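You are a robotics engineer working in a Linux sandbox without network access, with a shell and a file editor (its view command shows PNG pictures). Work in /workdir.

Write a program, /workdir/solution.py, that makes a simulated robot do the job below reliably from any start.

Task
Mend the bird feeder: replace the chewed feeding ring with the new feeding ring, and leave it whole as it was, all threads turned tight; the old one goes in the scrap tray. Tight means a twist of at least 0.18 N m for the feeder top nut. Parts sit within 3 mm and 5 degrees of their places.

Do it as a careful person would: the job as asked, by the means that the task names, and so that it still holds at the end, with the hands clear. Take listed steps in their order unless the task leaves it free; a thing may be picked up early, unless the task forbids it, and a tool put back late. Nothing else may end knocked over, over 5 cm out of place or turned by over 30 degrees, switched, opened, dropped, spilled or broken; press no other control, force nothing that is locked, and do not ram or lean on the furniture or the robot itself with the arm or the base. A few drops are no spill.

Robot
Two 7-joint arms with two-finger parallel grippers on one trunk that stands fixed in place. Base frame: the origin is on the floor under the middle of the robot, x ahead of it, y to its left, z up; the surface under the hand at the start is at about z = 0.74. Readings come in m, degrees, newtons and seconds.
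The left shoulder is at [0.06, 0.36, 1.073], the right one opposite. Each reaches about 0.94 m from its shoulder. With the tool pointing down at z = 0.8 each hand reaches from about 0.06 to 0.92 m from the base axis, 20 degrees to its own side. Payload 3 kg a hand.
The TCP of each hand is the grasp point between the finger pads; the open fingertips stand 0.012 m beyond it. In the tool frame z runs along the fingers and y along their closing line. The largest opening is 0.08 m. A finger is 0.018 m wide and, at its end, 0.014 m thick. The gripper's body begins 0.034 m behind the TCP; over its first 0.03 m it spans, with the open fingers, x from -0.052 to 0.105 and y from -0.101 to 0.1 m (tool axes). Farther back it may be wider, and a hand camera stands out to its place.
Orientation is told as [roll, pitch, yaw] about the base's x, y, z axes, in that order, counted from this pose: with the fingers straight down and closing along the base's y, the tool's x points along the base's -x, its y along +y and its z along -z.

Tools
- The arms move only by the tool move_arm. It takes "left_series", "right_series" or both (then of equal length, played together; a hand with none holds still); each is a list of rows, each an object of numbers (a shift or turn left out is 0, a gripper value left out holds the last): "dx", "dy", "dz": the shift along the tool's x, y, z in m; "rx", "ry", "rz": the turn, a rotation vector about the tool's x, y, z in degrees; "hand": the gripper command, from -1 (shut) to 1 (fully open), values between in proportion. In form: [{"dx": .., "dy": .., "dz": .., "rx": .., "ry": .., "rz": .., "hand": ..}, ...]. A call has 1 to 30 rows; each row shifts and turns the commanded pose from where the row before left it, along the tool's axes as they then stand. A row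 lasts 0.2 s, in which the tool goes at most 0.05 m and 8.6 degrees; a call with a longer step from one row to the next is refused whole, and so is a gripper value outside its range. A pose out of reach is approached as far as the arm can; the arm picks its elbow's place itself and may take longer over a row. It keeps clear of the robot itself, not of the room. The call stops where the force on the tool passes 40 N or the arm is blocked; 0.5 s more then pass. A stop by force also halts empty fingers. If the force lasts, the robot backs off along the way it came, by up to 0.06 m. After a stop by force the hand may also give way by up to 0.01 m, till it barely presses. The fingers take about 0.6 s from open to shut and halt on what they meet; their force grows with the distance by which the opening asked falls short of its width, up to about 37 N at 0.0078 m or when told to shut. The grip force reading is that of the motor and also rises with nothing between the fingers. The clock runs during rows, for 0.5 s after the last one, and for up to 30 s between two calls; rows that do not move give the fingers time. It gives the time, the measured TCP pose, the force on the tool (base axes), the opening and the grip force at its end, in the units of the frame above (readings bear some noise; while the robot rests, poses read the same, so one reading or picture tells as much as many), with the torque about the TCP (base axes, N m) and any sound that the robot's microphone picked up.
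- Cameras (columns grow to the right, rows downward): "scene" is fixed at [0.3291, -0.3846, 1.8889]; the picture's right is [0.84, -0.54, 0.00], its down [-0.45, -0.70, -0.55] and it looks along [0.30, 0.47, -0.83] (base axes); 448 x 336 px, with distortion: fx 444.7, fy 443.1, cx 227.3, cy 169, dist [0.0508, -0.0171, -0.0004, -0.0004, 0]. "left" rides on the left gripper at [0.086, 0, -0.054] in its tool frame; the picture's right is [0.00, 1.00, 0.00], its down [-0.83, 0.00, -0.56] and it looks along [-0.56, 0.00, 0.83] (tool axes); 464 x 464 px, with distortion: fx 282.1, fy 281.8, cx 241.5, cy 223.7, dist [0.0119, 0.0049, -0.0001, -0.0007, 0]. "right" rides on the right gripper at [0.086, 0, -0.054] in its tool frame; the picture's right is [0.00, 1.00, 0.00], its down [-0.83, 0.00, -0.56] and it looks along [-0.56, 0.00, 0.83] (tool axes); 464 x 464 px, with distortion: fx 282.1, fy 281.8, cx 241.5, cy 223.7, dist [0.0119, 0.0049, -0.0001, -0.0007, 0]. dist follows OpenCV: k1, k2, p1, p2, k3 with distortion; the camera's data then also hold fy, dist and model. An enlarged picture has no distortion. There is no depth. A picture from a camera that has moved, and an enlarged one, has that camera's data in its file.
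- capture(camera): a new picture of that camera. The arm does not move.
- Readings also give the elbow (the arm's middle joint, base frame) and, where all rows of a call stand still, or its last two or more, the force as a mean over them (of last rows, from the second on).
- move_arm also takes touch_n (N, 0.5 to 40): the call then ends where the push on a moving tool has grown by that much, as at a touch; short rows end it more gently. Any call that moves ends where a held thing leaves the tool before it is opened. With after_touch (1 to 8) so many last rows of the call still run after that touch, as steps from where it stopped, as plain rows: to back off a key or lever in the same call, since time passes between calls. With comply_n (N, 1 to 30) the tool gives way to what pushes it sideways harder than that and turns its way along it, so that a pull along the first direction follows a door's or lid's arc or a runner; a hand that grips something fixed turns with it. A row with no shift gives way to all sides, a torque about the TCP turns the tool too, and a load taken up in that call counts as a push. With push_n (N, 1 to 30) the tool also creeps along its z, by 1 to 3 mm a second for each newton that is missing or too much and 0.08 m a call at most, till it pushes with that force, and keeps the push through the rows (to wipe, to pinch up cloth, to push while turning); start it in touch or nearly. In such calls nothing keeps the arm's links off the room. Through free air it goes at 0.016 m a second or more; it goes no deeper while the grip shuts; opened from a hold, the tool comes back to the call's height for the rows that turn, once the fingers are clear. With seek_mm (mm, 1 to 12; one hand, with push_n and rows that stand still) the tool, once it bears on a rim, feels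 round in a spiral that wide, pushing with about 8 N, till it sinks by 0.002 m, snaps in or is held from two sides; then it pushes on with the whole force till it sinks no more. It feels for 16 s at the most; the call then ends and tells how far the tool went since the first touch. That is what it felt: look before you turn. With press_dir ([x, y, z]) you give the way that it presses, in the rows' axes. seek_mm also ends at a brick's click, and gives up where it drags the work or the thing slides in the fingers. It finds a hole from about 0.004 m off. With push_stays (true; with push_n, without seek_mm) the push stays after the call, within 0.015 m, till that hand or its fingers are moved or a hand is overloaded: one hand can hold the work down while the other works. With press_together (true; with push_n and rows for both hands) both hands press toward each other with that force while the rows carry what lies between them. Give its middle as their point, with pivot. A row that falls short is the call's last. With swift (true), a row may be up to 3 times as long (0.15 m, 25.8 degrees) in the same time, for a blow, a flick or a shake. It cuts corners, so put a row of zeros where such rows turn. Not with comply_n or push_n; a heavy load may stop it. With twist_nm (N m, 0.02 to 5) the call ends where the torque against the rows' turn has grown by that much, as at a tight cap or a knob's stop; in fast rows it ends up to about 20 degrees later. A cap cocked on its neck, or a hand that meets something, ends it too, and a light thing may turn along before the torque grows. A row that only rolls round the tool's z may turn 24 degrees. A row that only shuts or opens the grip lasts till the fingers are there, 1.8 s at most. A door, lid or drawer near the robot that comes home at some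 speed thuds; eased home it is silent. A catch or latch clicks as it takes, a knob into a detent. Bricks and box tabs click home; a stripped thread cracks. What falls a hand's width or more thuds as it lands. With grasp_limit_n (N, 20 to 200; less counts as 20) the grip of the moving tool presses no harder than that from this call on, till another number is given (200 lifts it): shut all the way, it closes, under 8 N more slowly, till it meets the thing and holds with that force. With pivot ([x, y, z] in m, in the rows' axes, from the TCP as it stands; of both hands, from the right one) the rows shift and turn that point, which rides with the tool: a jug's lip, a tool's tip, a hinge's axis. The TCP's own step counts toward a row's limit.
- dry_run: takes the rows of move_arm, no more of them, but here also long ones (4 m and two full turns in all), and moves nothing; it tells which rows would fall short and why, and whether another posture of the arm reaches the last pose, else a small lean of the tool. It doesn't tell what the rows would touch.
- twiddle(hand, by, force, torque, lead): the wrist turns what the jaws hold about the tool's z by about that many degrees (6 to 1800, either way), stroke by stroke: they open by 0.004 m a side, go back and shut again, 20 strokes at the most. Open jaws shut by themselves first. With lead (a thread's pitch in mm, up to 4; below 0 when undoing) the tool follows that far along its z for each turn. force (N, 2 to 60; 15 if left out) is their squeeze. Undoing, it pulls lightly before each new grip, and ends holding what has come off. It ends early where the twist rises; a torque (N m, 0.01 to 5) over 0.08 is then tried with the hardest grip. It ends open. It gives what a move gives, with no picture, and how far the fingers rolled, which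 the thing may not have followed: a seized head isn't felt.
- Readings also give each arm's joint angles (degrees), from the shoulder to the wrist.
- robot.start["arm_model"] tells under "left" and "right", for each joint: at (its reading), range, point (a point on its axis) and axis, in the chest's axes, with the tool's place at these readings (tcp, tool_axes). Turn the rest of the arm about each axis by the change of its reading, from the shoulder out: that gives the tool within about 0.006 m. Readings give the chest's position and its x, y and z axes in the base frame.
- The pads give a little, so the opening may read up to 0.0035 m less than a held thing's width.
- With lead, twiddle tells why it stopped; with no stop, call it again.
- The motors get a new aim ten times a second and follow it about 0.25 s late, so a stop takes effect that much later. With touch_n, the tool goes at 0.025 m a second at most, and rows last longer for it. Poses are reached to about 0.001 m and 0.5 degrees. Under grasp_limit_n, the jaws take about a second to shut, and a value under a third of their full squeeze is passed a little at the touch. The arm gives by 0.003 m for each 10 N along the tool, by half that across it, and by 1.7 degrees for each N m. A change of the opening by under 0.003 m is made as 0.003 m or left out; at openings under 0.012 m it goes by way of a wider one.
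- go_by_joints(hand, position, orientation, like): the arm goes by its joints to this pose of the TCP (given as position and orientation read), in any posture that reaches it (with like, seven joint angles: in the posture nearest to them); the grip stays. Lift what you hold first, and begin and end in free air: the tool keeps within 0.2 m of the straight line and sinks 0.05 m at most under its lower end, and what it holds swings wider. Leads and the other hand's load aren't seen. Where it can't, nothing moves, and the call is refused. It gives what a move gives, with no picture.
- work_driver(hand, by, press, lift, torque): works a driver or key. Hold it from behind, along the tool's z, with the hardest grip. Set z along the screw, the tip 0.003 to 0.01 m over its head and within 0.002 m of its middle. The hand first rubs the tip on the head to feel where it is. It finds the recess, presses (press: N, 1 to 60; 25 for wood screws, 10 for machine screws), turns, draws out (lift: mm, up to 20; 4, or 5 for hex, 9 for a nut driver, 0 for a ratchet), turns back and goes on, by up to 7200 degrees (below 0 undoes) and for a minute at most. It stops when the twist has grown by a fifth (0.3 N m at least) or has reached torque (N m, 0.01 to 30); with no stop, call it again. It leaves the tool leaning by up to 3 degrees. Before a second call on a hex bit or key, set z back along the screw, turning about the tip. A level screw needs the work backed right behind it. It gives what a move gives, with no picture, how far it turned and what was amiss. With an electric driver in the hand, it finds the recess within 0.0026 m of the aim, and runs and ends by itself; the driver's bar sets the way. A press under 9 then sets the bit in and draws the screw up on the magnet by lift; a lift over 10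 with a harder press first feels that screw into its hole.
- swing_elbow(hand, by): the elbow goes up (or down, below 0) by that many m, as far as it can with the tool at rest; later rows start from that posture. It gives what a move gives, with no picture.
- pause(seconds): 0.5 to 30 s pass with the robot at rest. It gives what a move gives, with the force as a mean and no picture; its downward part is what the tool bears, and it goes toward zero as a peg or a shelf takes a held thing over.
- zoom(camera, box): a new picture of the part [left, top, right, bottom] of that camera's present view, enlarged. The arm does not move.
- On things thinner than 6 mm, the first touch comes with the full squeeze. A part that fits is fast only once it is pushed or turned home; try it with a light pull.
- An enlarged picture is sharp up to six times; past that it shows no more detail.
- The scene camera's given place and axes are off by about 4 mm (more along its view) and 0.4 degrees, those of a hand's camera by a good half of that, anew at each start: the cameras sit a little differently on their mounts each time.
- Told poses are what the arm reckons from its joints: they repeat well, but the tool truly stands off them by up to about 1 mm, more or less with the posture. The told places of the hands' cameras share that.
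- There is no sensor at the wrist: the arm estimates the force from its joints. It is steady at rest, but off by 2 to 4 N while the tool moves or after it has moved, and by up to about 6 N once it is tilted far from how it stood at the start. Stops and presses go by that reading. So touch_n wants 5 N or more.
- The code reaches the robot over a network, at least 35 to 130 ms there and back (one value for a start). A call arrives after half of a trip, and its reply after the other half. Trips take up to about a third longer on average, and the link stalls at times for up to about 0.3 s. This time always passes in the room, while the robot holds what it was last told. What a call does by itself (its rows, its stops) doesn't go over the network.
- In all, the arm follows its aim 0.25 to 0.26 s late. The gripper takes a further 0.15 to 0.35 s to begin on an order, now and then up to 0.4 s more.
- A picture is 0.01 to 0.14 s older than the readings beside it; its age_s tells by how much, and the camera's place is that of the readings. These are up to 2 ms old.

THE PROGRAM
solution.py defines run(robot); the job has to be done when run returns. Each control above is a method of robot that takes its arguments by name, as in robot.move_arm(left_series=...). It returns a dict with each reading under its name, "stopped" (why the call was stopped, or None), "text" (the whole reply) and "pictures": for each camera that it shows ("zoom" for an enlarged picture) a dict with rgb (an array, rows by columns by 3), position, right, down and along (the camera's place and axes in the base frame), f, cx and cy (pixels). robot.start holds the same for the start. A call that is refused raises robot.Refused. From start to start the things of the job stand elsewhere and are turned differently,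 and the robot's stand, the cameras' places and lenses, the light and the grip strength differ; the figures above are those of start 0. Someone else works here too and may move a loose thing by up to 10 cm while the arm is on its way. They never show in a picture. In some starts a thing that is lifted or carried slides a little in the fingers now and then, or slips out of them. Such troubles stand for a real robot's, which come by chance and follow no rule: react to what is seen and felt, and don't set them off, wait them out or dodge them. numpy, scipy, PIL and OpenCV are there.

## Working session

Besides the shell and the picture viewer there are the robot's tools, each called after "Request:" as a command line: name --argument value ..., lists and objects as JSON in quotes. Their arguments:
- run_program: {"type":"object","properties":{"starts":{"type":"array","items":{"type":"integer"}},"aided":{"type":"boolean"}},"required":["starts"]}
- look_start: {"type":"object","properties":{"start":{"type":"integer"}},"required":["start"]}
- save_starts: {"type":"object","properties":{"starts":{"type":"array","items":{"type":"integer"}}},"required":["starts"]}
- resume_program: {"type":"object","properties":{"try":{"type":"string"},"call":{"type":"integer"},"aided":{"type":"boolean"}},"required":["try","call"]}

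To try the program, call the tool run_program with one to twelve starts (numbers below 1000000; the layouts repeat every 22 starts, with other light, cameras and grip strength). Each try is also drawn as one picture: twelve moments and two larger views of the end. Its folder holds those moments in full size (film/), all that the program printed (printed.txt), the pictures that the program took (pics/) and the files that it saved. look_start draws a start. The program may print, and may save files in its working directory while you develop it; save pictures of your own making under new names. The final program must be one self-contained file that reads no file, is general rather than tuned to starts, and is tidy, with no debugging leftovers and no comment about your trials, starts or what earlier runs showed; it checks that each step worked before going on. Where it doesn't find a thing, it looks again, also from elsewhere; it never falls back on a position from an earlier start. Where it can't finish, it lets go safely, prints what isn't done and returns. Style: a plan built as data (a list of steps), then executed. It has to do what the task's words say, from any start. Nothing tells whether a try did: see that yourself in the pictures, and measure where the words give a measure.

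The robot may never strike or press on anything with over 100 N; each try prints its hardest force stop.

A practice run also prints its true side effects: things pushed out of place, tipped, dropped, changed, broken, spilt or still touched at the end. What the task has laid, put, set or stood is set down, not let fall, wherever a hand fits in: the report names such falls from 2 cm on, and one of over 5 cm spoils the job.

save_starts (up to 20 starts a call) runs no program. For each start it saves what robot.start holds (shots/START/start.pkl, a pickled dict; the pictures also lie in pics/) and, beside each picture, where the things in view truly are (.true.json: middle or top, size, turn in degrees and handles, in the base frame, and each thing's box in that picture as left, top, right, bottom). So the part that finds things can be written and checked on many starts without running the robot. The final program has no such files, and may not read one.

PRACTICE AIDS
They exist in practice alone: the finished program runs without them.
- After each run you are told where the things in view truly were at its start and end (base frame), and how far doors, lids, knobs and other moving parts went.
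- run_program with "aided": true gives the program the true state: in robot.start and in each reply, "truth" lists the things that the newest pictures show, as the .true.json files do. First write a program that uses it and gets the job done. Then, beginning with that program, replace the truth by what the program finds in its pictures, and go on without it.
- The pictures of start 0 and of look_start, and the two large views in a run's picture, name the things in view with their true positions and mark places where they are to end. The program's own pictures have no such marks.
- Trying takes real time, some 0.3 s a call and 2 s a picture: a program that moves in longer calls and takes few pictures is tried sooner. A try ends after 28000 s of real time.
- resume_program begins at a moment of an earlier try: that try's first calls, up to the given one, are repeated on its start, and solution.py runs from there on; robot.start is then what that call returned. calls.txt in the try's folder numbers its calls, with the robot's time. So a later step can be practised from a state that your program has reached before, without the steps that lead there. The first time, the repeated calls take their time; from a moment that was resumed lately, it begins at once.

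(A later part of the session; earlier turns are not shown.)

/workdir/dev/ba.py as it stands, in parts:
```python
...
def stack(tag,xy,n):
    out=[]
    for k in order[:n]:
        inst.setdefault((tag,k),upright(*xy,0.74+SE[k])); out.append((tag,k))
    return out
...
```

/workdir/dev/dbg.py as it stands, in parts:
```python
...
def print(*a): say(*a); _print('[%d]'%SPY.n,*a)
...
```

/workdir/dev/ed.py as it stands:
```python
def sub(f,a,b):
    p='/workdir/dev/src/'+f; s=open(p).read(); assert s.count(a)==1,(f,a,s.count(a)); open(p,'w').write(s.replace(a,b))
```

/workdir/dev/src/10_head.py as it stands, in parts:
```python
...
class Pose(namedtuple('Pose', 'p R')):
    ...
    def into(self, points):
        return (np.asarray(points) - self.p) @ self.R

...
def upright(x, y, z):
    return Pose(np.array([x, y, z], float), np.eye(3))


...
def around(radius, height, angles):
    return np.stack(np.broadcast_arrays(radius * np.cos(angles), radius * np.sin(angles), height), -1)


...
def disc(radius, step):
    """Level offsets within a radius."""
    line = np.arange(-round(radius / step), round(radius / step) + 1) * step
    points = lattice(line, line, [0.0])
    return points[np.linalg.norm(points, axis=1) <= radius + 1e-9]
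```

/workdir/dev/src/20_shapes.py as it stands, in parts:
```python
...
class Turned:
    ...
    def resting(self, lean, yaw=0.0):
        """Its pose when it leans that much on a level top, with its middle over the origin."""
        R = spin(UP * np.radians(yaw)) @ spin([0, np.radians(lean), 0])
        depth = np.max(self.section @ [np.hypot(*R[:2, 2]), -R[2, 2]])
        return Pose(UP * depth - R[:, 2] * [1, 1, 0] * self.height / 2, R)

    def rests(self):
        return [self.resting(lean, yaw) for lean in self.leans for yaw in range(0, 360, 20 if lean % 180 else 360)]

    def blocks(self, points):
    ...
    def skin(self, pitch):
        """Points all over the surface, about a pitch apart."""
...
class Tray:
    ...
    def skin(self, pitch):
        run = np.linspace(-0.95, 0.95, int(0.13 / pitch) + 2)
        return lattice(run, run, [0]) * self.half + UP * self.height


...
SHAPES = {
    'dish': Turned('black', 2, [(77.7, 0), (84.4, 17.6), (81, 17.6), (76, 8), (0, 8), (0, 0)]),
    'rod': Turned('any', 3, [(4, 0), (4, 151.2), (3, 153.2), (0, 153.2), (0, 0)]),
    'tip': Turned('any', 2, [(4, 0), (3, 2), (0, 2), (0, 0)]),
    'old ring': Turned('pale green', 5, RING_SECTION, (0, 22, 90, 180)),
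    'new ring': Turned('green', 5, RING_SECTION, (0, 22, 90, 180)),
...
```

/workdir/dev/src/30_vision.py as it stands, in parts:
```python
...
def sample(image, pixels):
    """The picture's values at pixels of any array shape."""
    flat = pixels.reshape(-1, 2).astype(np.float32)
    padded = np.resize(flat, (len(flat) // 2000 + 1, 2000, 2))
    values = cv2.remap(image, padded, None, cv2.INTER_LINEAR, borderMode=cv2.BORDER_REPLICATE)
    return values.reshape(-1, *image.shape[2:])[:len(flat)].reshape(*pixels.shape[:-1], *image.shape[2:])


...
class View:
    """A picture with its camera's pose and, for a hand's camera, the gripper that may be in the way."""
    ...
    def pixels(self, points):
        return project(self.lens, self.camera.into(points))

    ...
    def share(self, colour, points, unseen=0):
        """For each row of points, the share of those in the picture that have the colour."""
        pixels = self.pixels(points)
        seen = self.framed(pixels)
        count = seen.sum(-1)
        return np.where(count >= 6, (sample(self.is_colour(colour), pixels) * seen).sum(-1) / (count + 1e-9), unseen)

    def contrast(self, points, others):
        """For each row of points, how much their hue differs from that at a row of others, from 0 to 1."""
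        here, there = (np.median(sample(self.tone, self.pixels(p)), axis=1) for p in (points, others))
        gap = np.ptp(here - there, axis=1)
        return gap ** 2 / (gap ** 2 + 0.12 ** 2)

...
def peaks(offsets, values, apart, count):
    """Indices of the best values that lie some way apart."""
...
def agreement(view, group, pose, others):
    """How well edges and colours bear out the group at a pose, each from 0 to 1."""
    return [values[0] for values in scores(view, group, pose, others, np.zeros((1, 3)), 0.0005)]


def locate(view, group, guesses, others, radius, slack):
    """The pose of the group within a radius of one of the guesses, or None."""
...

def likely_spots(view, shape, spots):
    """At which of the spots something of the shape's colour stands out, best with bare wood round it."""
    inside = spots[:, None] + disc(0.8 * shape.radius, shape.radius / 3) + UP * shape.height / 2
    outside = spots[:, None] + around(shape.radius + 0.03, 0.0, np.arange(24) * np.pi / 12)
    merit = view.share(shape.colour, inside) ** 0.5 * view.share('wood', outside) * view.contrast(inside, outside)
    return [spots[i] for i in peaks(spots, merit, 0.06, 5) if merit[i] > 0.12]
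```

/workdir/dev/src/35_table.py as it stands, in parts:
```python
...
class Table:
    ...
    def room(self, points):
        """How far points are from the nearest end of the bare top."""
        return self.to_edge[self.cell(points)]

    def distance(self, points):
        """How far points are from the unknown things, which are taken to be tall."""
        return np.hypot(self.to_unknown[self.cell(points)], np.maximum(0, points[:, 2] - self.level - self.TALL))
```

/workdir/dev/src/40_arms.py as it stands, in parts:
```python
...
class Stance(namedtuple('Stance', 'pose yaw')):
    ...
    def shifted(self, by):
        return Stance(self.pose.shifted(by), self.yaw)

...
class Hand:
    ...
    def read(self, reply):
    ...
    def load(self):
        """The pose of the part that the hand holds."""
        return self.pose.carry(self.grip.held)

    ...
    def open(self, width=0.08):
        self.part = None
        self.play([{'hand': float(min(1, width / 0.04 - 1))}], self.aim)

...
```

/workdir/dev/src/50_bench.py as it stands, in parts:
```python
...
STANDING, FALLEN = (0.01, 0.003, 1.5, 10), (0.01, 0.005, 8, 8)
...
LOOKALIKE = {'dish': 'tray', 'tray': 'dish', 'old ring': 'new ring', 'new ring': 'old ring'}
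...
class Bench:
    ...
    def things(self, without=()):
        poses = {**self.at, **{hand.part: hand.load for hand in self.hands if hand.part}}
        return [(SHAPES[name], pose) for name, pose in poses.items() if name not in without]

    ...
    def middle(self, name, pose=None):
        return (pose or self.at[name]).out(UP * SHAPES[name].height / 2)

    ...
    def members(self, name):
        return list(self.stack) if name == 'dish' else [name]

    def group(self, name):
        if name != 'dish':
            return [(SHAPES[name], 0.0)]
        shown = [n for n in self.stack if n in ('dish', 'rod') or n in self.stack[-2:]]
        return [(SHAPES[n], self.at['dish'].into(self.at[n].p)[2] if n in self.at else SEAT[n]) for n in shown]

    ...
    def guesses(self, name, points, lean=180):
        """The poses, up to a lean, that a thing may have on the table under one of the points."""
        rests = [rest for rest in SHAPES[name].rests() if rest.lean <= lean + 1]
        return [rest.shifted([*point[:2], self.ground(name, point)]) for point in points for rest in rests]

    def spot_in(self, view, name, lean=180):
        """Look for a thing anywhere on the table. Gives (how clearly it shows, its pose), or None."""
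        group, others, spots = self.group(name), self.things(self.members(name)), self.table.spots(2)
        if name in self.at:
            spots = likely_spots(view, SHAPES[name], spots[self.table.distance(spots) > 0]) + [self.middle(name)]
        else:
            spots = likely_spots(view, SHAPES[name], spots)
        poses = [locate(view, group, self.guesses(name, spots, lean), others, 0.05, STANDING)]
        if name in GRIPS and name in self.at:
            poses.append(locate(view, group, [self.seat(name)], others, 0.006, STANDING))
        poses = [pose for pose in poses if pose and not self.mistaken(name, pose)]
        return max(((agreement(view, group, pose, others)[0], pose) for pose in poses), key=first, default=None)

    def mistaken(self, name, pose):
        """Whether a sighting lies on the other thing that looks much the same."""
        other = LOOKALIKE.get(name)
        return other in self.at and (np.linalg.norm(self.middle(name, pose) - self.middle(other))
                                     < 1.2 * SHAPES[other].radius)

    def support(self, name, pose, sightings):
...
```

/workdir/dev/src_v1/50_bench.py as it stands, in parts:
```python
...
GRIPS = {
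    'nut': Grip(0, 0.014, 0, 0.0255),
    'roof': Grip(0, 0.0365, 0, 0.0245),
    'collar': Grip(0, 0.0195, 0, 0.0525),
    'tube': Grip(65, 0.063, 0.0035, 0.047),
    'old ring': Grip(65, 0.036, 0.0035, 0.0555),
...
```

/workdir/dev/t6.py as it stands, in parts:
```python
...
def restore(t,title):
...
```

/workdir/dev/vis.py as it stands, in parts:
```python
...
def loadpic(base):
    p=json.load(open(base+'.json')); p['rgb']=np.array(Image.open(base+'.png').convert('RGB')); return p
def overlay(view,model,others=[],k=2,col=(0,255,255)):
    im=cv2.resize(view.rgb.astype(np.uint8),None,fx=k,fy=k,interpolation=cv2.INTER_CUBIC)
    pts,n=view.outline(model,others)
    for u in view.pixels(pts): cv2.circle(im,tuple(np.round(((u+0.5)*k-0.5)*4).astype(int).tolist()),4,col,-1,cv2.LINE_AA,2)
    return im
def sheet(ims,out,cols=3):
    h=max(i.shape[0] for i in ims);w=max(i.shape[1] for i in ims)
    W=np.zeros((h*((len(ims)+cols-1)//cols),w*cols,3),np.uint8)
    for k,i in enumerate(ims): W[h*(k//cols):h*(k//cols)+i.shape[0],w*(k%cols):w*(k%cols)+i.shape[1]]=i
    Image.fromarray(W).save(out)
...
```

View /workdir/dev/m.png

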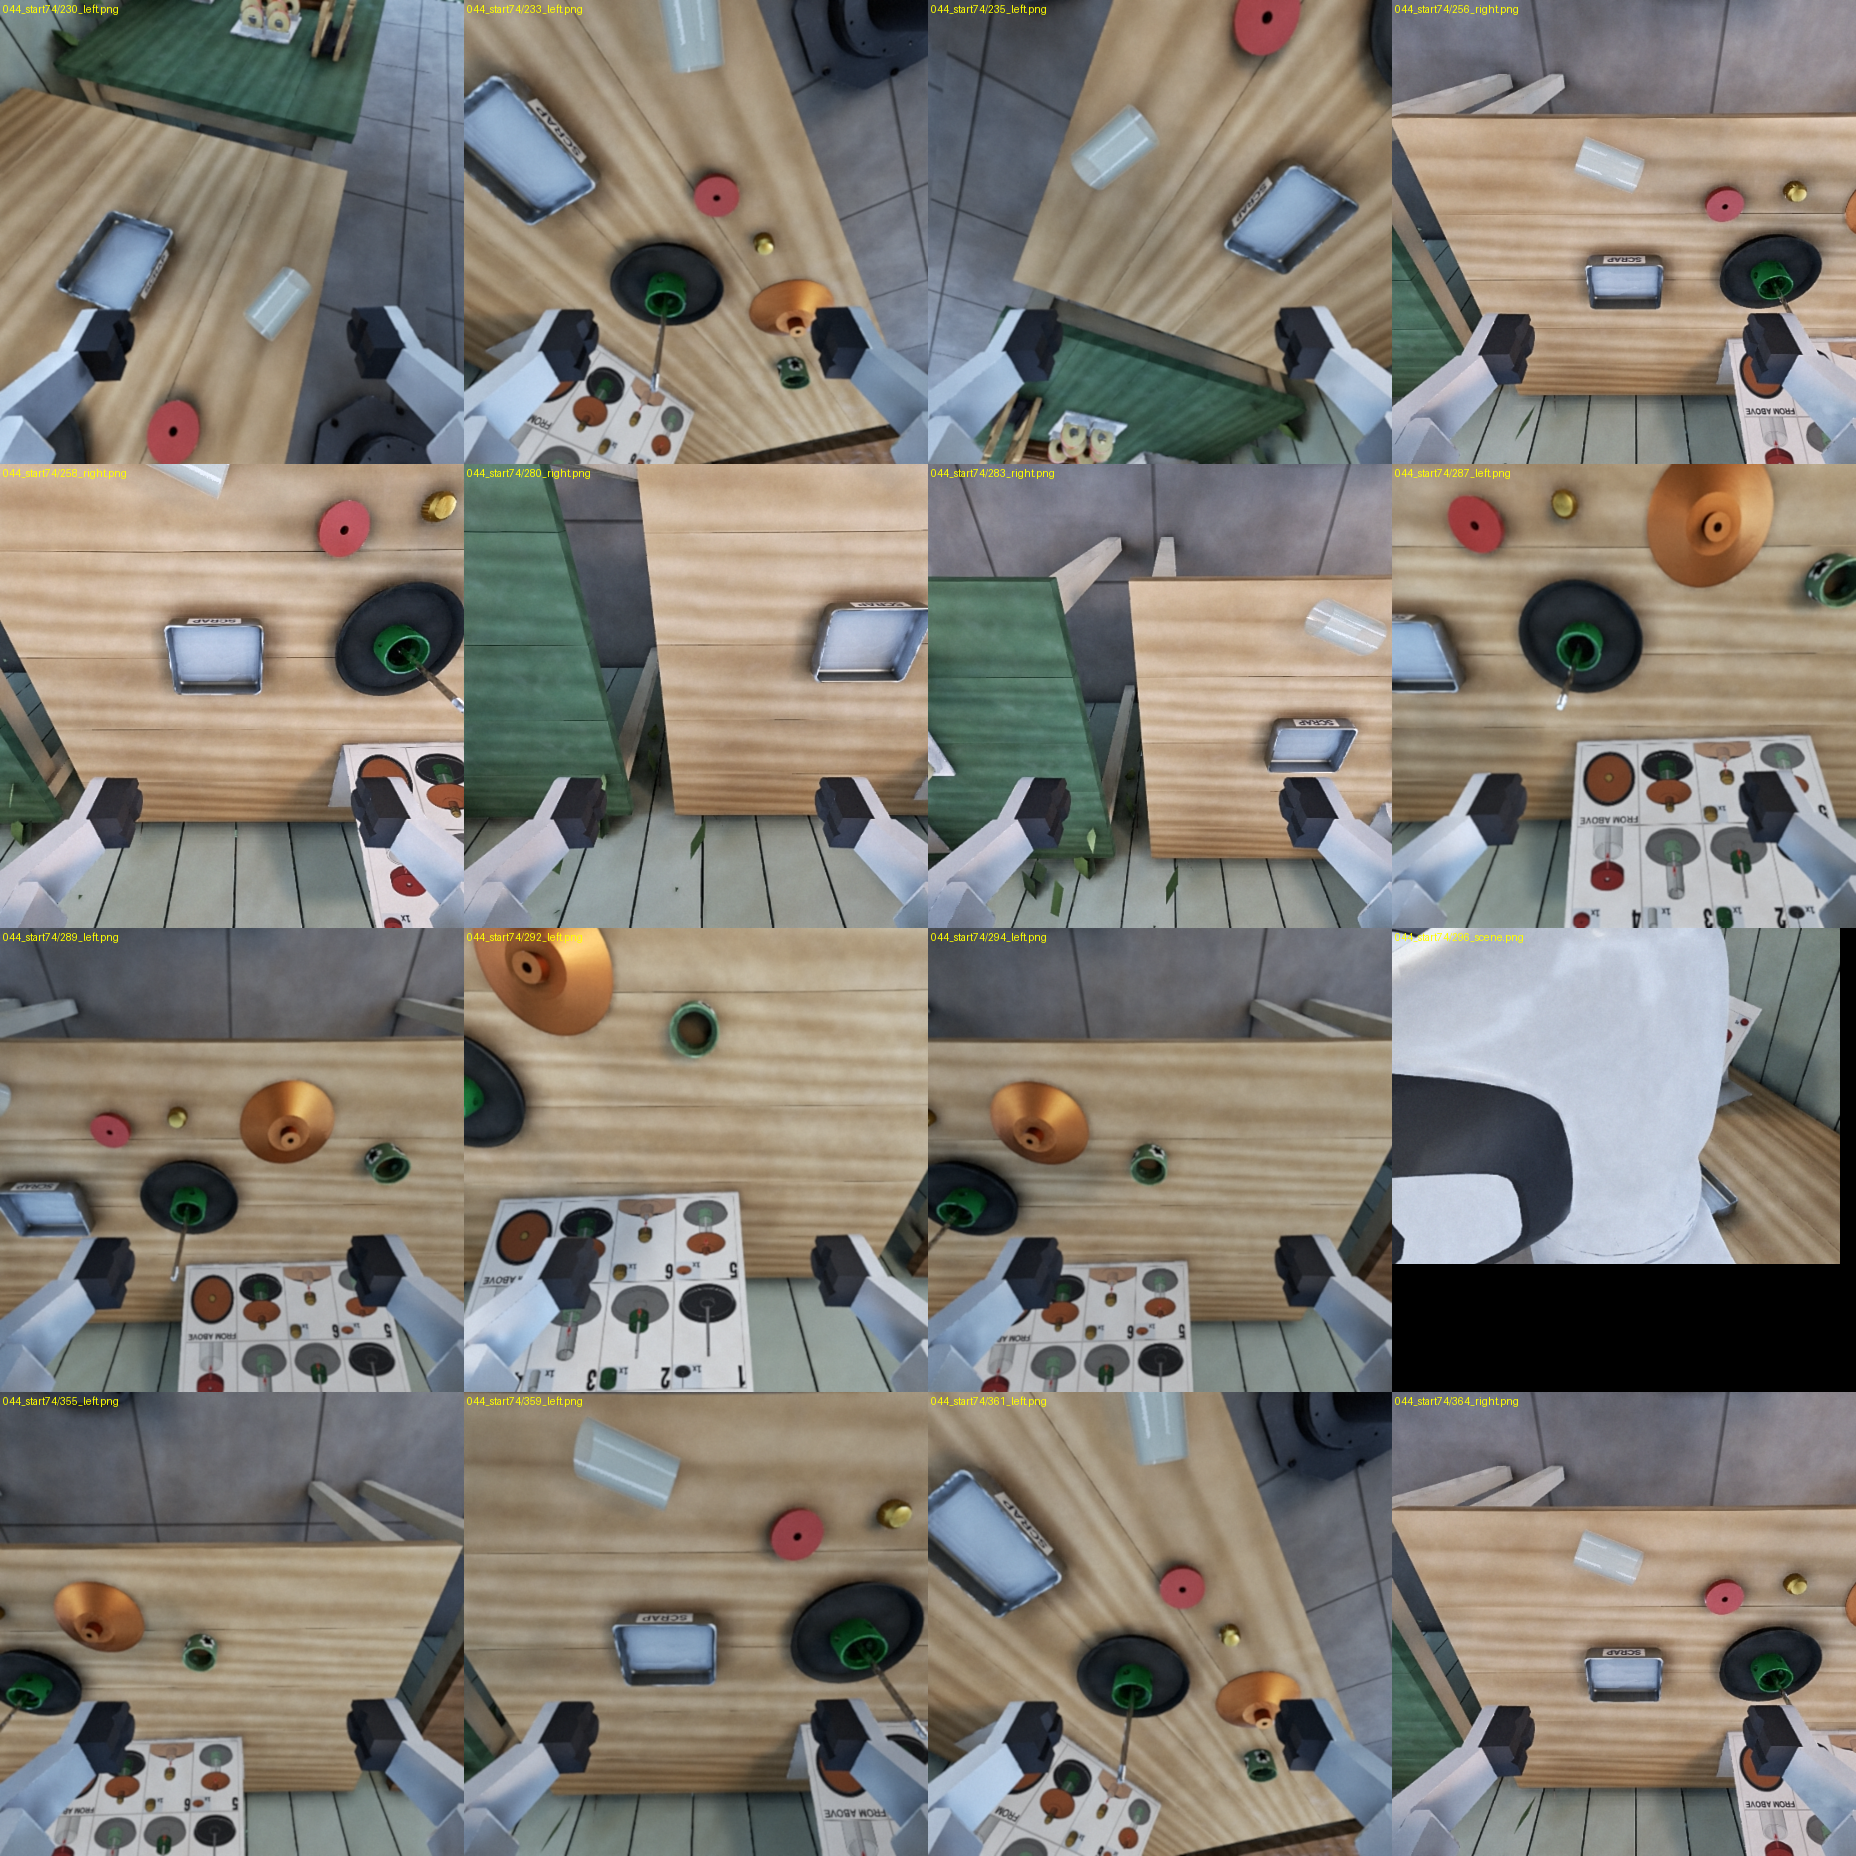

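```bash
cd /workdir/dev; cat t6.py; cat > p.py <<'E'
from ed import sub
sub('30_vision.py',"""    def contrast(self, points, others):""","""    def cover(self, things):
        \"\"\"A mask of the pixels that the things take up.\"\"\"
        mask = np.zeros(self.rgb.shape[:2], np.float32)
        for shape, pose in things:
            if self.camera.into(pose.p)[2] > shape.radius:
                outline = np.clip(self.pixels(pose.out(shape.skin(0.01))), -2000, 2000).astype(np.int32)
                cv2.fillConvexPoly(mask, cv2.convexHull(outline), 1)
        return mask

    def contrast(self, points, others):""")
sub('35_table.py',"""def likely_spots(view, shape, spots):
    \"\"\"At which of the spots something of the shape's colour stands out, best with bare wood round it.\"\"\"
""","""def likely_spots(view, shape, spots, known):
    \"\"\"At which of the spots something new of the shape's colour stands out, best with bare wood round it.\"\"\"
""") if 'def likely_spots' in open('src/35_table.py').read() else sub('30_vision.py',"""def likely_spots(view, shape, spots):
    \"\"\"At which of the spots something of the shape's colour stands out, best with bare wood round it.\"\"\"
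""","""def likely_spots(view, shape, spots, known):
    \"\"\"At which of the spots something new of the shape's colour stands out, best with bare wood round it.\"\"\"
""")
E
grep -n "def likely_spots" src/*.py; python p.py
```

```text
import sys
from vis import *
def restore(t,title):
    snaps=pickle.load(open(f'/workdir/runs/{t}/snaps.pkl','rb')); S=snaps[[k for k in snaps if title in k][0]]
    class R: start=S['start']; Refused=Exception
    job=Job(R)
    job.at={k:Pose(np.array(p),np.array(R)) for k,(p,R) in S['at'].items()}; job.stack=S['stack']; job.level=S['level']
    job.table=Table.__new__(Table); job.table.__dict__.update(S['table'])
    job.hands=[next(h for h in job.hands if h.name==d['name']) for d in S['hands']]
    for h,d in zip(job.hands,S['hands']):
        h.part=d['part']; h.grip=d['grip'] and Grip(d['grip'][0],Pose(*d['grip'][1]),d['grip'][2]); h.mount_error=d['me'] and Pose(*d['me'])
        h.aim=h.stance=Stance(Pose(*d['aim']),d['yaw']); h.pose=h.aim.pose
    return job
src/30_vision.py:236:def likely_spots(view, shape, spots):
```

```bash
cd /workdir/dev; cat vis.py; cat > p.py <<'E'
from ed import sub
sub('30_vision.py',"""    merit = view.share(shape.colour, inside) ** 0.5 * view.share('wood', outside) * view.contrast(inside, outside)
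""","""    merit = view.share(shape.colour, inside) ** 0.5 * view.share('wood', outside) * view.contrast(inside, outside)
    merit *= 1 - np.minimum(1, 2 * sample(view.cover(known), view.pixels(inside)).mean(1))
""")
sub('35_table.py',"""            for shape, pose in things:
                outline = np.clip(view.pixels(pose.out(shape.skin(0.01))), -2000, 2000).astype(np.int32)
                cv2.fillConvexPoly(mask, cv2.convexHull(outline), 0)
            pixels""","""            mask *= 1 - view.cover(things)
            pixels""")
sub('50_bench.py',"""        if name in self.at:
            spots = likely_spots(view, SHAPES[name], spots[self.table.distance(spots) > 0]) + [self.middle(name)]
        else:
            spots = likely_spots(view, SHAPES[name], spots)
""","""        known = self.things([*self.members(name), 'dish', 'tray'])
        if name in self.at:
            spots = likely_spots(view, SHAPES[name], spots[self.table.distance(spots) > 0], known) + [self.middle(name)]
        else:
            spots = likely_spots(view, SHAPES[name], spots, [])
""")
sub('50_bench.py',"""        \"\"\"Whether a sighting lies on the other thing that looks much the same.\"\"\"
        other = LOOKALIKE.get(name)
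        return other in self.at and (np.linalg.norm(self.middle(name, pose) - self.middle(other))
                                     < 1.2 * SHAPES[other].radius)
""","""        \"\"\"Whether a sighting lies on another thing that could pass for this one.\"\"\"
        rivals = [other for other in self.at if other != name and other not in self.stack[1:]
                  and (other == LOOKALIKE.get(name) or SHAPES[name].clear and other in GRIPS)]
        return any(np.linalg.norm(self.middle(name, pose) - self.middle(other)) < 1.2 * SHAPES[other].radius
                   for other in rivals)
""")
E
python p.py; cat > t8.py <<'E'
from t6 import *
import glob,json,time
job=restore('044_start74','put the tube on')
job.at['tube']=upright(0.4996,-0.1269,0.74)
for f in sorted(glob.glob('/workdir/runs/044_start74/pics/*.png')):
    n=int(f.split('/')[-1][:3])
    if 'zoom' in f or not 225<n<390: continue
    d=json.load(open(f[:-3]+'json')); d['rgb']=cv2.imread(f)[...,::-1]
    t=time.time(); s=job.spot_in(View(d),'tube')
    print(f[-14:],s and (round(s[0],2),job.middle('tube',s[1]).round(3),round(s[1].lean)),'%.1fs'%(time.time()-t))
E
python t8.py
```

```text
import glob,json,os,sys,pickle,time
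from PIL import Image
for f in sorted(glob.glob('/workdir/dev/src/[1-6]*.py')): exec(compile(open(f).read(),f,'exec'))
np.set_printoptions(precision=4,suppress=True,linewidth=200)
def loadpic(base):
    p=json.load(open(base+'.json')); p['rgb']=np.array(Image.open(base+'.png').convert('RGB')); return p
def overlay(view,model,others=[],k=2,col=(0,255,255)):
    im=cv2.resize(view.rgb.astype(np.uint8),None,fx=k,fy=k,interpolation=cv2.INTER_CUBIC)
    pts,n=view.outline(model,others)
    for u in view.pixels(pts): cv2.circle(im,tuple(np.round(((u+0.5)*k-0.5)*4).astype(int).tolist()),4,col,-1,cv2.LINE_AA,2)
    return im
def sheet(ims,out,cols=3):
    h=max(i.shape[0] for i in ims);w=max(i.shape[1] for i in ims)
    W=np.zeros((h*((len(ims)+cols-1)//cols),w*cols,3),np.uint8)
    for k,i in enumerate(ims): W[h*(k//cols):h*(k//cols)+i.shape[0],w*(k%cols):w*(k%cols)+i.shape[1]]=i
    Image.fromarray(W).save(out)
def toolpose(d,h): return Pose(np.array(d[h+'_position']),Rotation.from_euler('xyz',d[h+'_orientation'],degrees=True).as_matrix()@FINGERS_DOWN)
def NOTE(*a): pass
s/230_left.png (np.float64(0.59), array([ 1.103, -0.442,  0.764]), 90) 2.7s
s/233_left.png None 2.7s
s/235_left.png (np.float64(0.42), array([ 0.853, -0.331,  0.764]), 89) 2.8s
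/256_right.png None 2.7s
/258_right.png (np.float64(0.34), array([0.685, 0.075, 0.816]), 1) 2.7s
/280_right.png (np.float64(0.51), array([ 1.019, -0.017,  0.765]), 90) 2.6s
/283_right.png (np.float64(0.35), array([ 0.463, -0.159,  0.764]), 90) 2.6s
s/287_left.png (np.float64(0.41), array([ 0.995, -0.018,  0.766]), 87) 2.7s
s/289_left.png (np.float64(0.41), array([0.802, 0.405, 0.765]), 90) 2.7s
s/292_left.png (np.float64(0.57), array([0.987, 0.037, 0.764]), 90) 2.7s
s/294_left.png (np.float64(0.38), array([0.818, 0.165, 0.764]), 90) 2.6s
/296_scene.png (np.float64(0.49), array([0.94 , 0.023, 0.78 ]), 0) 2.5s
s/355_left.png None 2.5s
s/359_left.png None 2.6s
s/361_left.png (np.float64(0.34), array([0.794, 0.28 , 0.763]), 91) 2.7s
/364_right.png None 2.5s
/367_right.png None 2.6s
/369_right.png (np.float64(0.64), array([ 0.526, -0.169,  0.764]), 91) 2.5s
/371_right.png (np.float64(0.5), array([ 0.842, -0.023,  0.764]), 90) 2.5s
s/374_left.png (np.float64(0.52), array([ 1.011, -0.127,  0.764]), 90) 2.6s
s/377_left.png (np.float64(0.41), array([0.801, 0.402, 0.765]), 89) 2.6s
s/379_left.png (np.float64(0.56), array([0.989, 0.034, 0.765]), 90) 2.5s
s/382_left.png (np.float64(0.35), array([0.808, 0.169, 0.764]), 90) 2.5s
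/384_scene.png None 2.5s
```

```bash
cd /workdir/dev; cat > t9.py <<'E'
from t6 import *
job=restore('044_start74','put the tube on')
job.at['tube']=upright(0.4996,-0.1269,0.74)
T=np.array([[0.474,-0.196,0.74]]); spots=job.table.spots(2)
print('nearest spot',np.linalg.norm(spots-T,axis=1).min(),'unknown',job.table.distance(T),'room',job.table.room(T), spots.min(0),spots.max(0))
shape=SHAPES['tube']; ims=[]
for n in ('230_left','235_left','256_right','283_right','359_left','364_right'):
    view=View(loadpic('/workdir/runs/044_start74/pics/'+n))
    inside = T[:, None] + disc(0.8 * shape.radius, shape.radius / 3) + UP * shape.height / 2
    outside = T[:, None] + around(shape.radius + 0.03, 0.0, np.arange(24) * np.pi / 12)
    L=likely_spots(view,shape,spots[job.table.distance(spots)>0],job.things(['tube','dish','tray']))
    print(n,view.share('wood',outside),view.contrast(inside,outside),np.array(L)[:,:2].round(2).tolist())
    p=locate(view,job.group('tube'),job.guesses('tube',T),job.things(['tube']),0.05,STANDING)
    print('   ',p and (job.middle('tube',p),p.lean,agreement(view,job.group('tube'),p,[])))
    tp=shape.resting(90,68).shifted(T[0]); print('   true',agreement(view,job.group('tube'),tp,[]))
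    ims.append(overlay(view,[(shape,p or tp)]))
sheet(ims,'m.png')
E
python t9.py
```

```text
nearest spot 0.005656884501154591 unknown [0.4925] room [0.06] [ 0.42 -0.54  0.74] [1.15 0.77 0.74]
230_left [0.8275] [0.9176] [[1.08, -0.39], [1.01, -0.44], [0.48, -0.21], [0.94, -0.44], [0.62, -0.08]]
    None
   true [np.float64(0.2538195986232947), np.float64(0.9999999999736843)]
235_left [0.8333] [0.9039] [[0.64, -0.01], [0.8, -0.31], [0.48, -0.18], [0.91, -0.49], [0.64, -0.13]]
    None
   true [np.float64(0.06650752339394993), np.float64(0.9999999999736843)]
256_right [0.8997] [0.8676] [[1.08, -0.29], [1.09, -0.09], [1.08, -0.38], [1.08, -0.02], [1.09, -0.2]]
    (array([ 0.478 , -0.1946,  0.7649]), np.float64(91.5508536840833), [np.float64(0.5064456526115318), np.float64(0.9999999999736843)])
   true [np.float64(0.10276769390080154), np.float64(0.9999999999736843)]
283_right [0.875] [0.8543] [[1.08, -0.35], [1.09, -0.41], [1.09, -0.29], [1.09, -0.17], [1.08, -0.23]]
    (array([ 0.4631, -0.1595,  0.7638]), np.float64(89.92524559789236), [np.float64(0.3456481640420736), np.float64(0.9999999999642857)])
   true [np.float64(0.0911809595131939), np.float64(0.9999999999736843)]
359_left [0.8095] [0.8997] [[1.07, -0.04], [1.08, -0.1], [1.08, -0.3], [1.08, -0.16], [1.09, -0.22]]
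    (array([ 0.4754, -0.1979,  0.7661]), np.float64(88.66414349733817), [np.float64(0.5222125478334111), np.float64(0.9999999999736843)])
   true [np.float64(0.26948751729450365), np.float64(0.9999999999736843)]
364_right [0.8969] [0.8654] [[1.09, -0.08], [1.07, -0.02], [1.08, -0.31], [1.09, -0.15], [1.09, -0.39]]
    (array([ 0.4782, -0.1942,  0.7649]), np.float64(91.25280685889891), [np.float64(0.47977370852122), np.float64(0.9999999999736843)])
   true [np.float64(0.06360290120259224), np.float64(0.9999999999736843)]
```

View /workdir/dev/m.png

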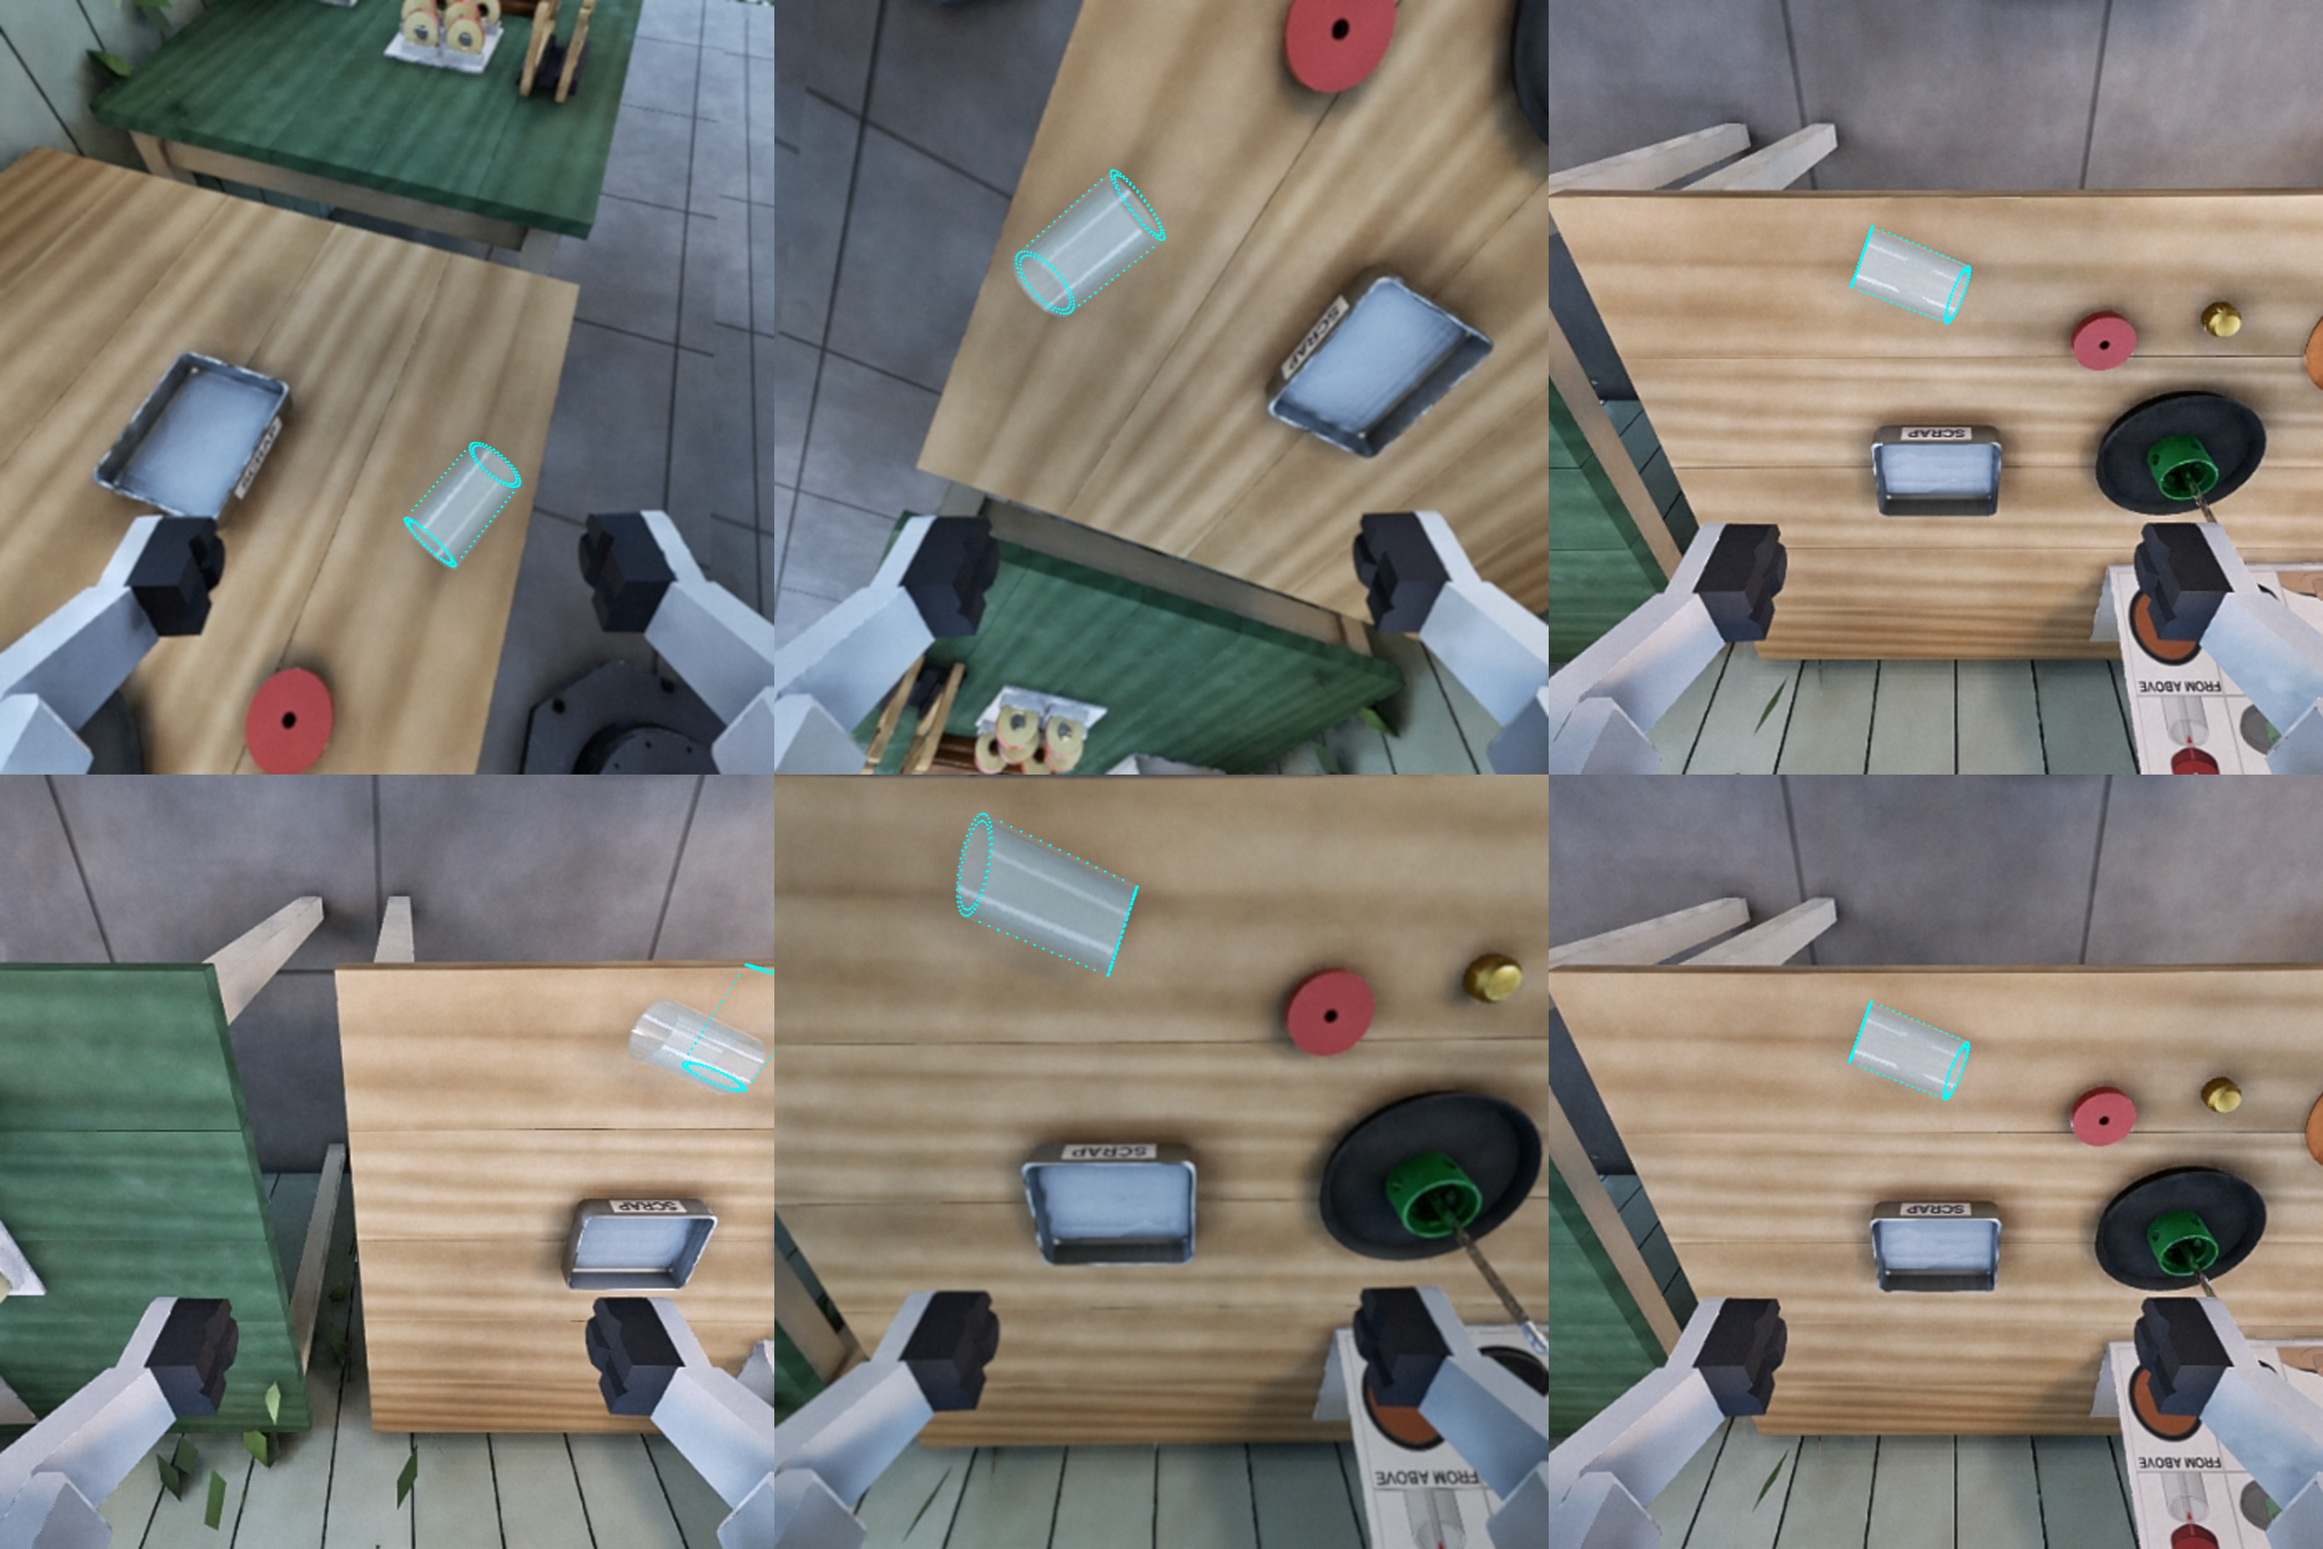

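```bash
cd /workdir/dev; sed -n '/^def likely_spots/,/^def sift/p' src/30_vision.py src/35_table.py; cat > p.py <<'E'
from ed import sub
import re
s=open('src/30_vision.py').read()
i=s.index('def likely_spots'); j=s.index('\n\n\n',i) if '\n\n\n' in s[i:] else len(s)
s=s[:i]+'''def salience(view, shape, spots, known):
    """How much something new of the shape's colour stands out over each spot, best with bare wood round it."""
    middles = spots[:, None] + UP * min(shape.radius, shape.height / 2)
    inside = middles + disc(0.8 * shape.radius, shape.radius / 3)
    outside = middles + around(shape.radius + 0.03, 0.0, np.arange(24) * np.pi / 12)
    new = 1 - np.minimum(1, 2 * sample(view.cover(known), view.pixels(inside)).mean(1))
    return new * view.share(shape.colour, inside) ** 0.5 * view.share('wood', outside) * view.contrast(inside, outside)


def likely_spots(view, shape, spots, known):
    merit = salience(view, shape, spots, known)
    return [spots[i] for i in peaks(spots, merit, 0.06, 5) if merit[i] > 0.12]'''+s[j:]
if not s.endswith('\n'): s+='\n\n\n'
open('src/30_vision.py','w').write(s)
sub('20_shapes.py',"""        return [self.resting(lean, yaw) for lean in self.leans for yaw in range(0, 360, 20 if lean % 180 else 360)]
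""","""        yaws = range(0, 180, 10) if self.clear else range(0, 360, 20)   # the clear tube is the same from either end
        return [self.resting(lean, yaw) for lean in self.leans for yaw in (yaws if lean % 180 else [0])]
""")
sub('50_bench.py',"""        group, others, spots = self.group(name), self.things(self.members(name)), self.table.spots(2)
        known = self.things([*self.members(name), 'dish', 'tray'])
        if name in self.at:
            spots = likely_spots(view, SHAPES[name], spots[self.table.distance(spots) > 0], known) + [self.middle(name)]
        else:
            spots = likely_spots(view, SHAPES[name], spots, [])
        poses = [locate(view, group, self.guesses(name, spots, lean), others, 0.05, STANDING)]
""","""        shape, group, others = SHAPES[name], self.group(name), self.things(self.members(name))
        spots, known = self.table.spots(2), self.things([*self.members(name), 'dish', 'tray'])
        if name in self.at:
            spots = likely_spots(view, shape, spots[self.table.distance(spots) > 0], known) + [self.middle(name)]
        else:
            spots = likely_spots(view, shape, spots, [])
        if shape.clear:
            # Having no colour, it is easily matched by the grain of the wood: only the likeliest spots count.
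            poses = [locate(view, group, self.guesses(name, [spot]), others, 0.02, STANDING) for spot in spots[:2]]
        else:
            poses = [locate(view, group, self.guesses(name, spots, lean), others, 0.05, STANDING)]
""")
E
python p.py; tail -12 src/30_vision.py; sed -i "s/L=likely_spots(view,shape,spots\[job.table.distance(spots)>0\],job.things(\['tube','dish','tray'\]))/K=job.things(['tube','dish','tray']); L=likely_spots(view,shape,spots[job.table.distance(spots)>0],K); print(salience(view,shape,np.array(L),K))/" t9.py; python t9.py; python t8.py
```

```text
def likely_spots(view, shape, spots, known):
    """At which of the spots something new of the shape's colour stands out, best with bare wood round it."""
    inside = spots[:, None] + disc(0.8 * shape.radius, shape.radius / 3) + UP * shape.height / 2
    outside = spots[:, None] + around(shape.radius + 0.03, 0.0, np.arange(24) * np.pi / 12)
    merit = view.share(shape.colour, inside) ** 0.5 * view.share('wood', outside) * view.contrast(inside, outside)
    merit *= 1 - np.minimum(1, 2 * sample(view.cover(known), view.pixels(inside)).mean(1))
    return [spots[i] for i in peaks(spots, merit, 0.06, 5) if merit[i] > 0.12]


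def sift(mask, how, size):
    middles = spots[:, None] + UP * min(shape.radius, shape.height / 2)
    inside = middles + disc(0.8 * shape.radius, shape.radius / 3)
    outside = middles + around(shape.radius + 0.03, 0.0, np.arange(24) * np.pi / 12)
    new = 1 - np.minimum(1, 2 * sample(view.cover(known), view.pixels(inside)).mean(1))
    return new * view.share(shape.colour, inside) ** 0.5 * view.share('wood', outside) * view.contrast(inside, outside)


def likely_spots(view, shape, spots, known):
    merit = salience(view, shape, spots, known)
    return [spots[i] for i in peaks(spots, merit, 0.06, 5) if merit[i] > 0.12]


nearest spot 0.005656884501154591 unknown [0.4925] room [0.06] [ 0.42 -0.54  0.74] [1.15 0.77 0.74]
[0.9219 0.6158 0.584  0.5798 0.5637]
230_left [0.8275] [0.9176] [[0.48, -0.2], [0.98, -0.45], [0.66, -0.22], [0.57, 0.0], [0.75, -0.22]]
    (array([ 0.473 , -0.1937,  0.7646]), np.float64(89.97399113111317), [np.float64(0.41255923638191205), np.float64(0.9999999999736843)])
   true [np.float64(0.2538195986232806), np.float64(0.9999999999736843)]
[0.9233 0.8335 0.7347 0.6335 0.6129]
235_left [0.8333] [0.9039] [[0.65, -0.01], [0.48, -0.21], [0.59, 0.0], [0.83, -0.3], [0.66, -0.12]]
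    (array([ 0.4728, -0.1985,  0.7655]), np.float64(90.12207592463596), [np.float64(0.4202153051374593), np.float64(0.9999999999736843)])
   true [np.float64(0.06650752339397359), np.float64(0.9999999999736843)]
[0.8615 0.7643 0.7054 0.7042 0.703 ]
256_right [0.8997] [0.8676] [[0.48, -0.19], [0.46, -0.46], [0.72, -0.46], [0.64, -0.46], [0.53, -0.46]]
    (array([ 0.4781, -0.1947,  0.7648]), np.float64(91.55184457498443), [np.float64(0.5066020522317143), np.float64(0.9999999999736843)])
   true [np.float64(0.10276769390064447), np.float64(0.9999999999736843)]
[0.7607 0.5939 0.5799 0.5641 0.5543]
283_right [0.875] [0.8543] [[0.47, -0.2], [1.01, -0.13], [0.87, 0.03], [0.67, -0.23], [0.67, -0.12]]
    None
   true [np.float64(0.09118095951320364), np.float64(0.9999999999736843)]
[0.9244 0.8322 0.7775 0.6244 0.6138]
359_left [0.8095] [0.8997] [[0.48, -0.2], [0.74, -0.47], [0.86, -0.52], [0.81, -0.36], [0.74, -0.24]]
    (array([ 0.4754, -0.198 ,  0.7658]), np.float64(91.14881390122466), [np.float64(0.5223436430353949), np.float64(0.9999999999736843)])
   true [np.float64(0.26948751729451637), np.float64(0.9999999999736843)]
[0.8761 0.7328 0.7054 0.6574 0.6393]
364_right [0.8969] [0.8654] [[0.48, -0.19], [0.51, -0.46], [0.68, -0.46], [0.58, -0.46], [0.57, 0.13]]
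    (array([ 0.4781, -0.1942,  0.765 ]), np.float64(91.26191075097825), [np.float64(0.48071941729815243), np.float64(0.9999999999736843)])
   true [np.float64(0.06360290120257278), np.float64(0.9999999999736843)]
s/230_left.png (np.float64(0.41), array([ 0.473, -0.194,  0.765]), 90) 1.4s
s/233_left.png (np.float64(0.36), array([ 0.476, -0.196,  0.765]), 90) 1.4s
s/235_left.png (np.float64(0.42), array([ 0.473, -0.199,  0.766]), 90) 1.4s
/256_right.png (np.float64(0.51), array([ 0.478, -0.195,  0.765]), 92) 1.4s
/258_right.png (np.float64(0.81), array([ 0.467, -0.187,  0.763]), 92) 1.5s
/280_right.png (np.float64(0.37), array([1.047, 0.057, 0.764]), 90) 1.4s
/283_right.png None 1.4s
s/287_left.png None 1.4s
s/289_left.png (np.float64(0.4), array([1.006, 0.063, 0.764]), 92) 1.4s
s/292_left.png (np.float64(0.33), array([0.952, 0.061, 0.764]), 90) 1.3s
s/294_left.png None 1.3s
/296_scene.png None 1.2s
s/355_left.png None 1.3s
s/359_left.png (np.float64(0.52), array([ 0.475, -0.198,  0.766]), 91) 1.4s
s/361_left.png (np.float64(0.35), array([ 0.477, -0.196,  0.764]), 90) 1.3s
/364_right.png (np.float64(0.48), array([ 0.478, -0.194,  0.765]), 91) 1.3s
/367_right.png (np.float64(0.54), array([ 0.468, -0.185,  0.764]), 91) 1.3s
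/369_right.png None 1.2s
/371_right.png None 1.2s
s/374_left.png None 1.1s
s/377_left.png None 1.2s
s/379_left.png (np.float64(0.55), array([0.984, 0.038, 0.765]), 90) 1.1s
s/382_left.png None 1.2s
/384_scene.png None 1.3s
```

```bash
cd /workdir/dev; cat > p.py <<'E'
from ed import sub
sub('50_bench.py',"""        if shape.clear:
            # Having no colour, it is easily matched by the grain of the wood: only the likeliest spots count.
            poses = [locate(view, group, self.guesses(name, [spot]), others, 0.02, STANDING) for spot in spots[:2]]
        else:
            poses = [locate(view, group, self.guesses(name, spots, lean), others, 0.05, STANDING)]
""","""        poses = [locate(view, group, self.guesses(name, spots, 0 if shape.clear else lean), others, 0.05, STANDING)]
        if shape.clear:   # on its side it is easily matched by the grain of the wood, so only the best spots count
            poses += [locate(view, group, self.guesses(name, [spot]), others, 0.02, STANDING) for spot in spots[:2]]
""")
E
python p.py; python t8.py | head -8; cat t5.py | head -40; timeout 500 python t5.py 2>&1 | tail -30
```

```text
s/230_left.png (np.float64(0.49), array([ 0.529, -0.036,  0.78 ]), 1) 1.6s
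s/233_left.png (np.float64(0.36), array([ 0.476, -0.196,  0.765]), 90) 1.6s
s/235_left.png (np.float64(0.42), array([ 0.473, -0.199,  0.766]), 90) 1.7s
/256_right.png (np.float64(0.51), array([ 0.478, -0.195,  0.765]), 92) 1.6s
/258_right.png (np.float64(0.81), array([ 0.467, -0.187,  0.763]), 92) 1.7s
/280_right.png (np.float64(0.37), array([1.047, 0.057, 0.764]), 90) 1.6s
/283_right.png None 1.6s
s/287_left.png None 1.6s
import re
from vis import *
def truth_of(n):
    T={}
    for f in glob.glob(f'/workdir/shots/{n%22}/pics/*.true.json'):
        j=json.load(open(f)); 
        for t in (j if isinstance(j,list) else j.get('things',j)): T[t['name']]=t
    return T
class B(Bench):
    def __init__(s): s.level=0.74; s.table=None; s.hands=[]; s.at={}; s.stack=['dish', 'rod', 'old ring', 'tube', 'collar', 'roof', 'nut']
for t in sys.argv[1:]:
    d='/workdir/runs/'+t; n=int(re.search(r'start(\d+)',t).group(1)); T=truth_of(n)
    fs=[f for f in sorted(glob.glob(d+'/pics/*.json')) if '/000' not in f][:9]
    views=[View(loadpic(f[:-5])) for f in fs]
    b=B(); b.table=Table(0.74,views[:8],[]); out=[t]
    for name,tn in (('dish','bird feeder dish'),('new ring','new feeding ring'),('tray','scrap tray')):
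        c=np.array(T[tn]['centre'])
        S=[s for s in (b.spot_in(v,name,0) for v in views) if s]
        p=max(S,key=lambda s:s[0]+b.support(name,s[1],S))[1]; b.note(name,p)
        false=[round(b.support(name,s[1],S),2) for s in S if np.linalg.norm((s[1].p-c)[:2])>0.025]
        out.append(f'{name} {np.round((p.p-c)[:2]*1000)} {b.support(name,p,S):.2f} false {max(false+[0])}')
    print(' | '.join(out),flush=True)
```

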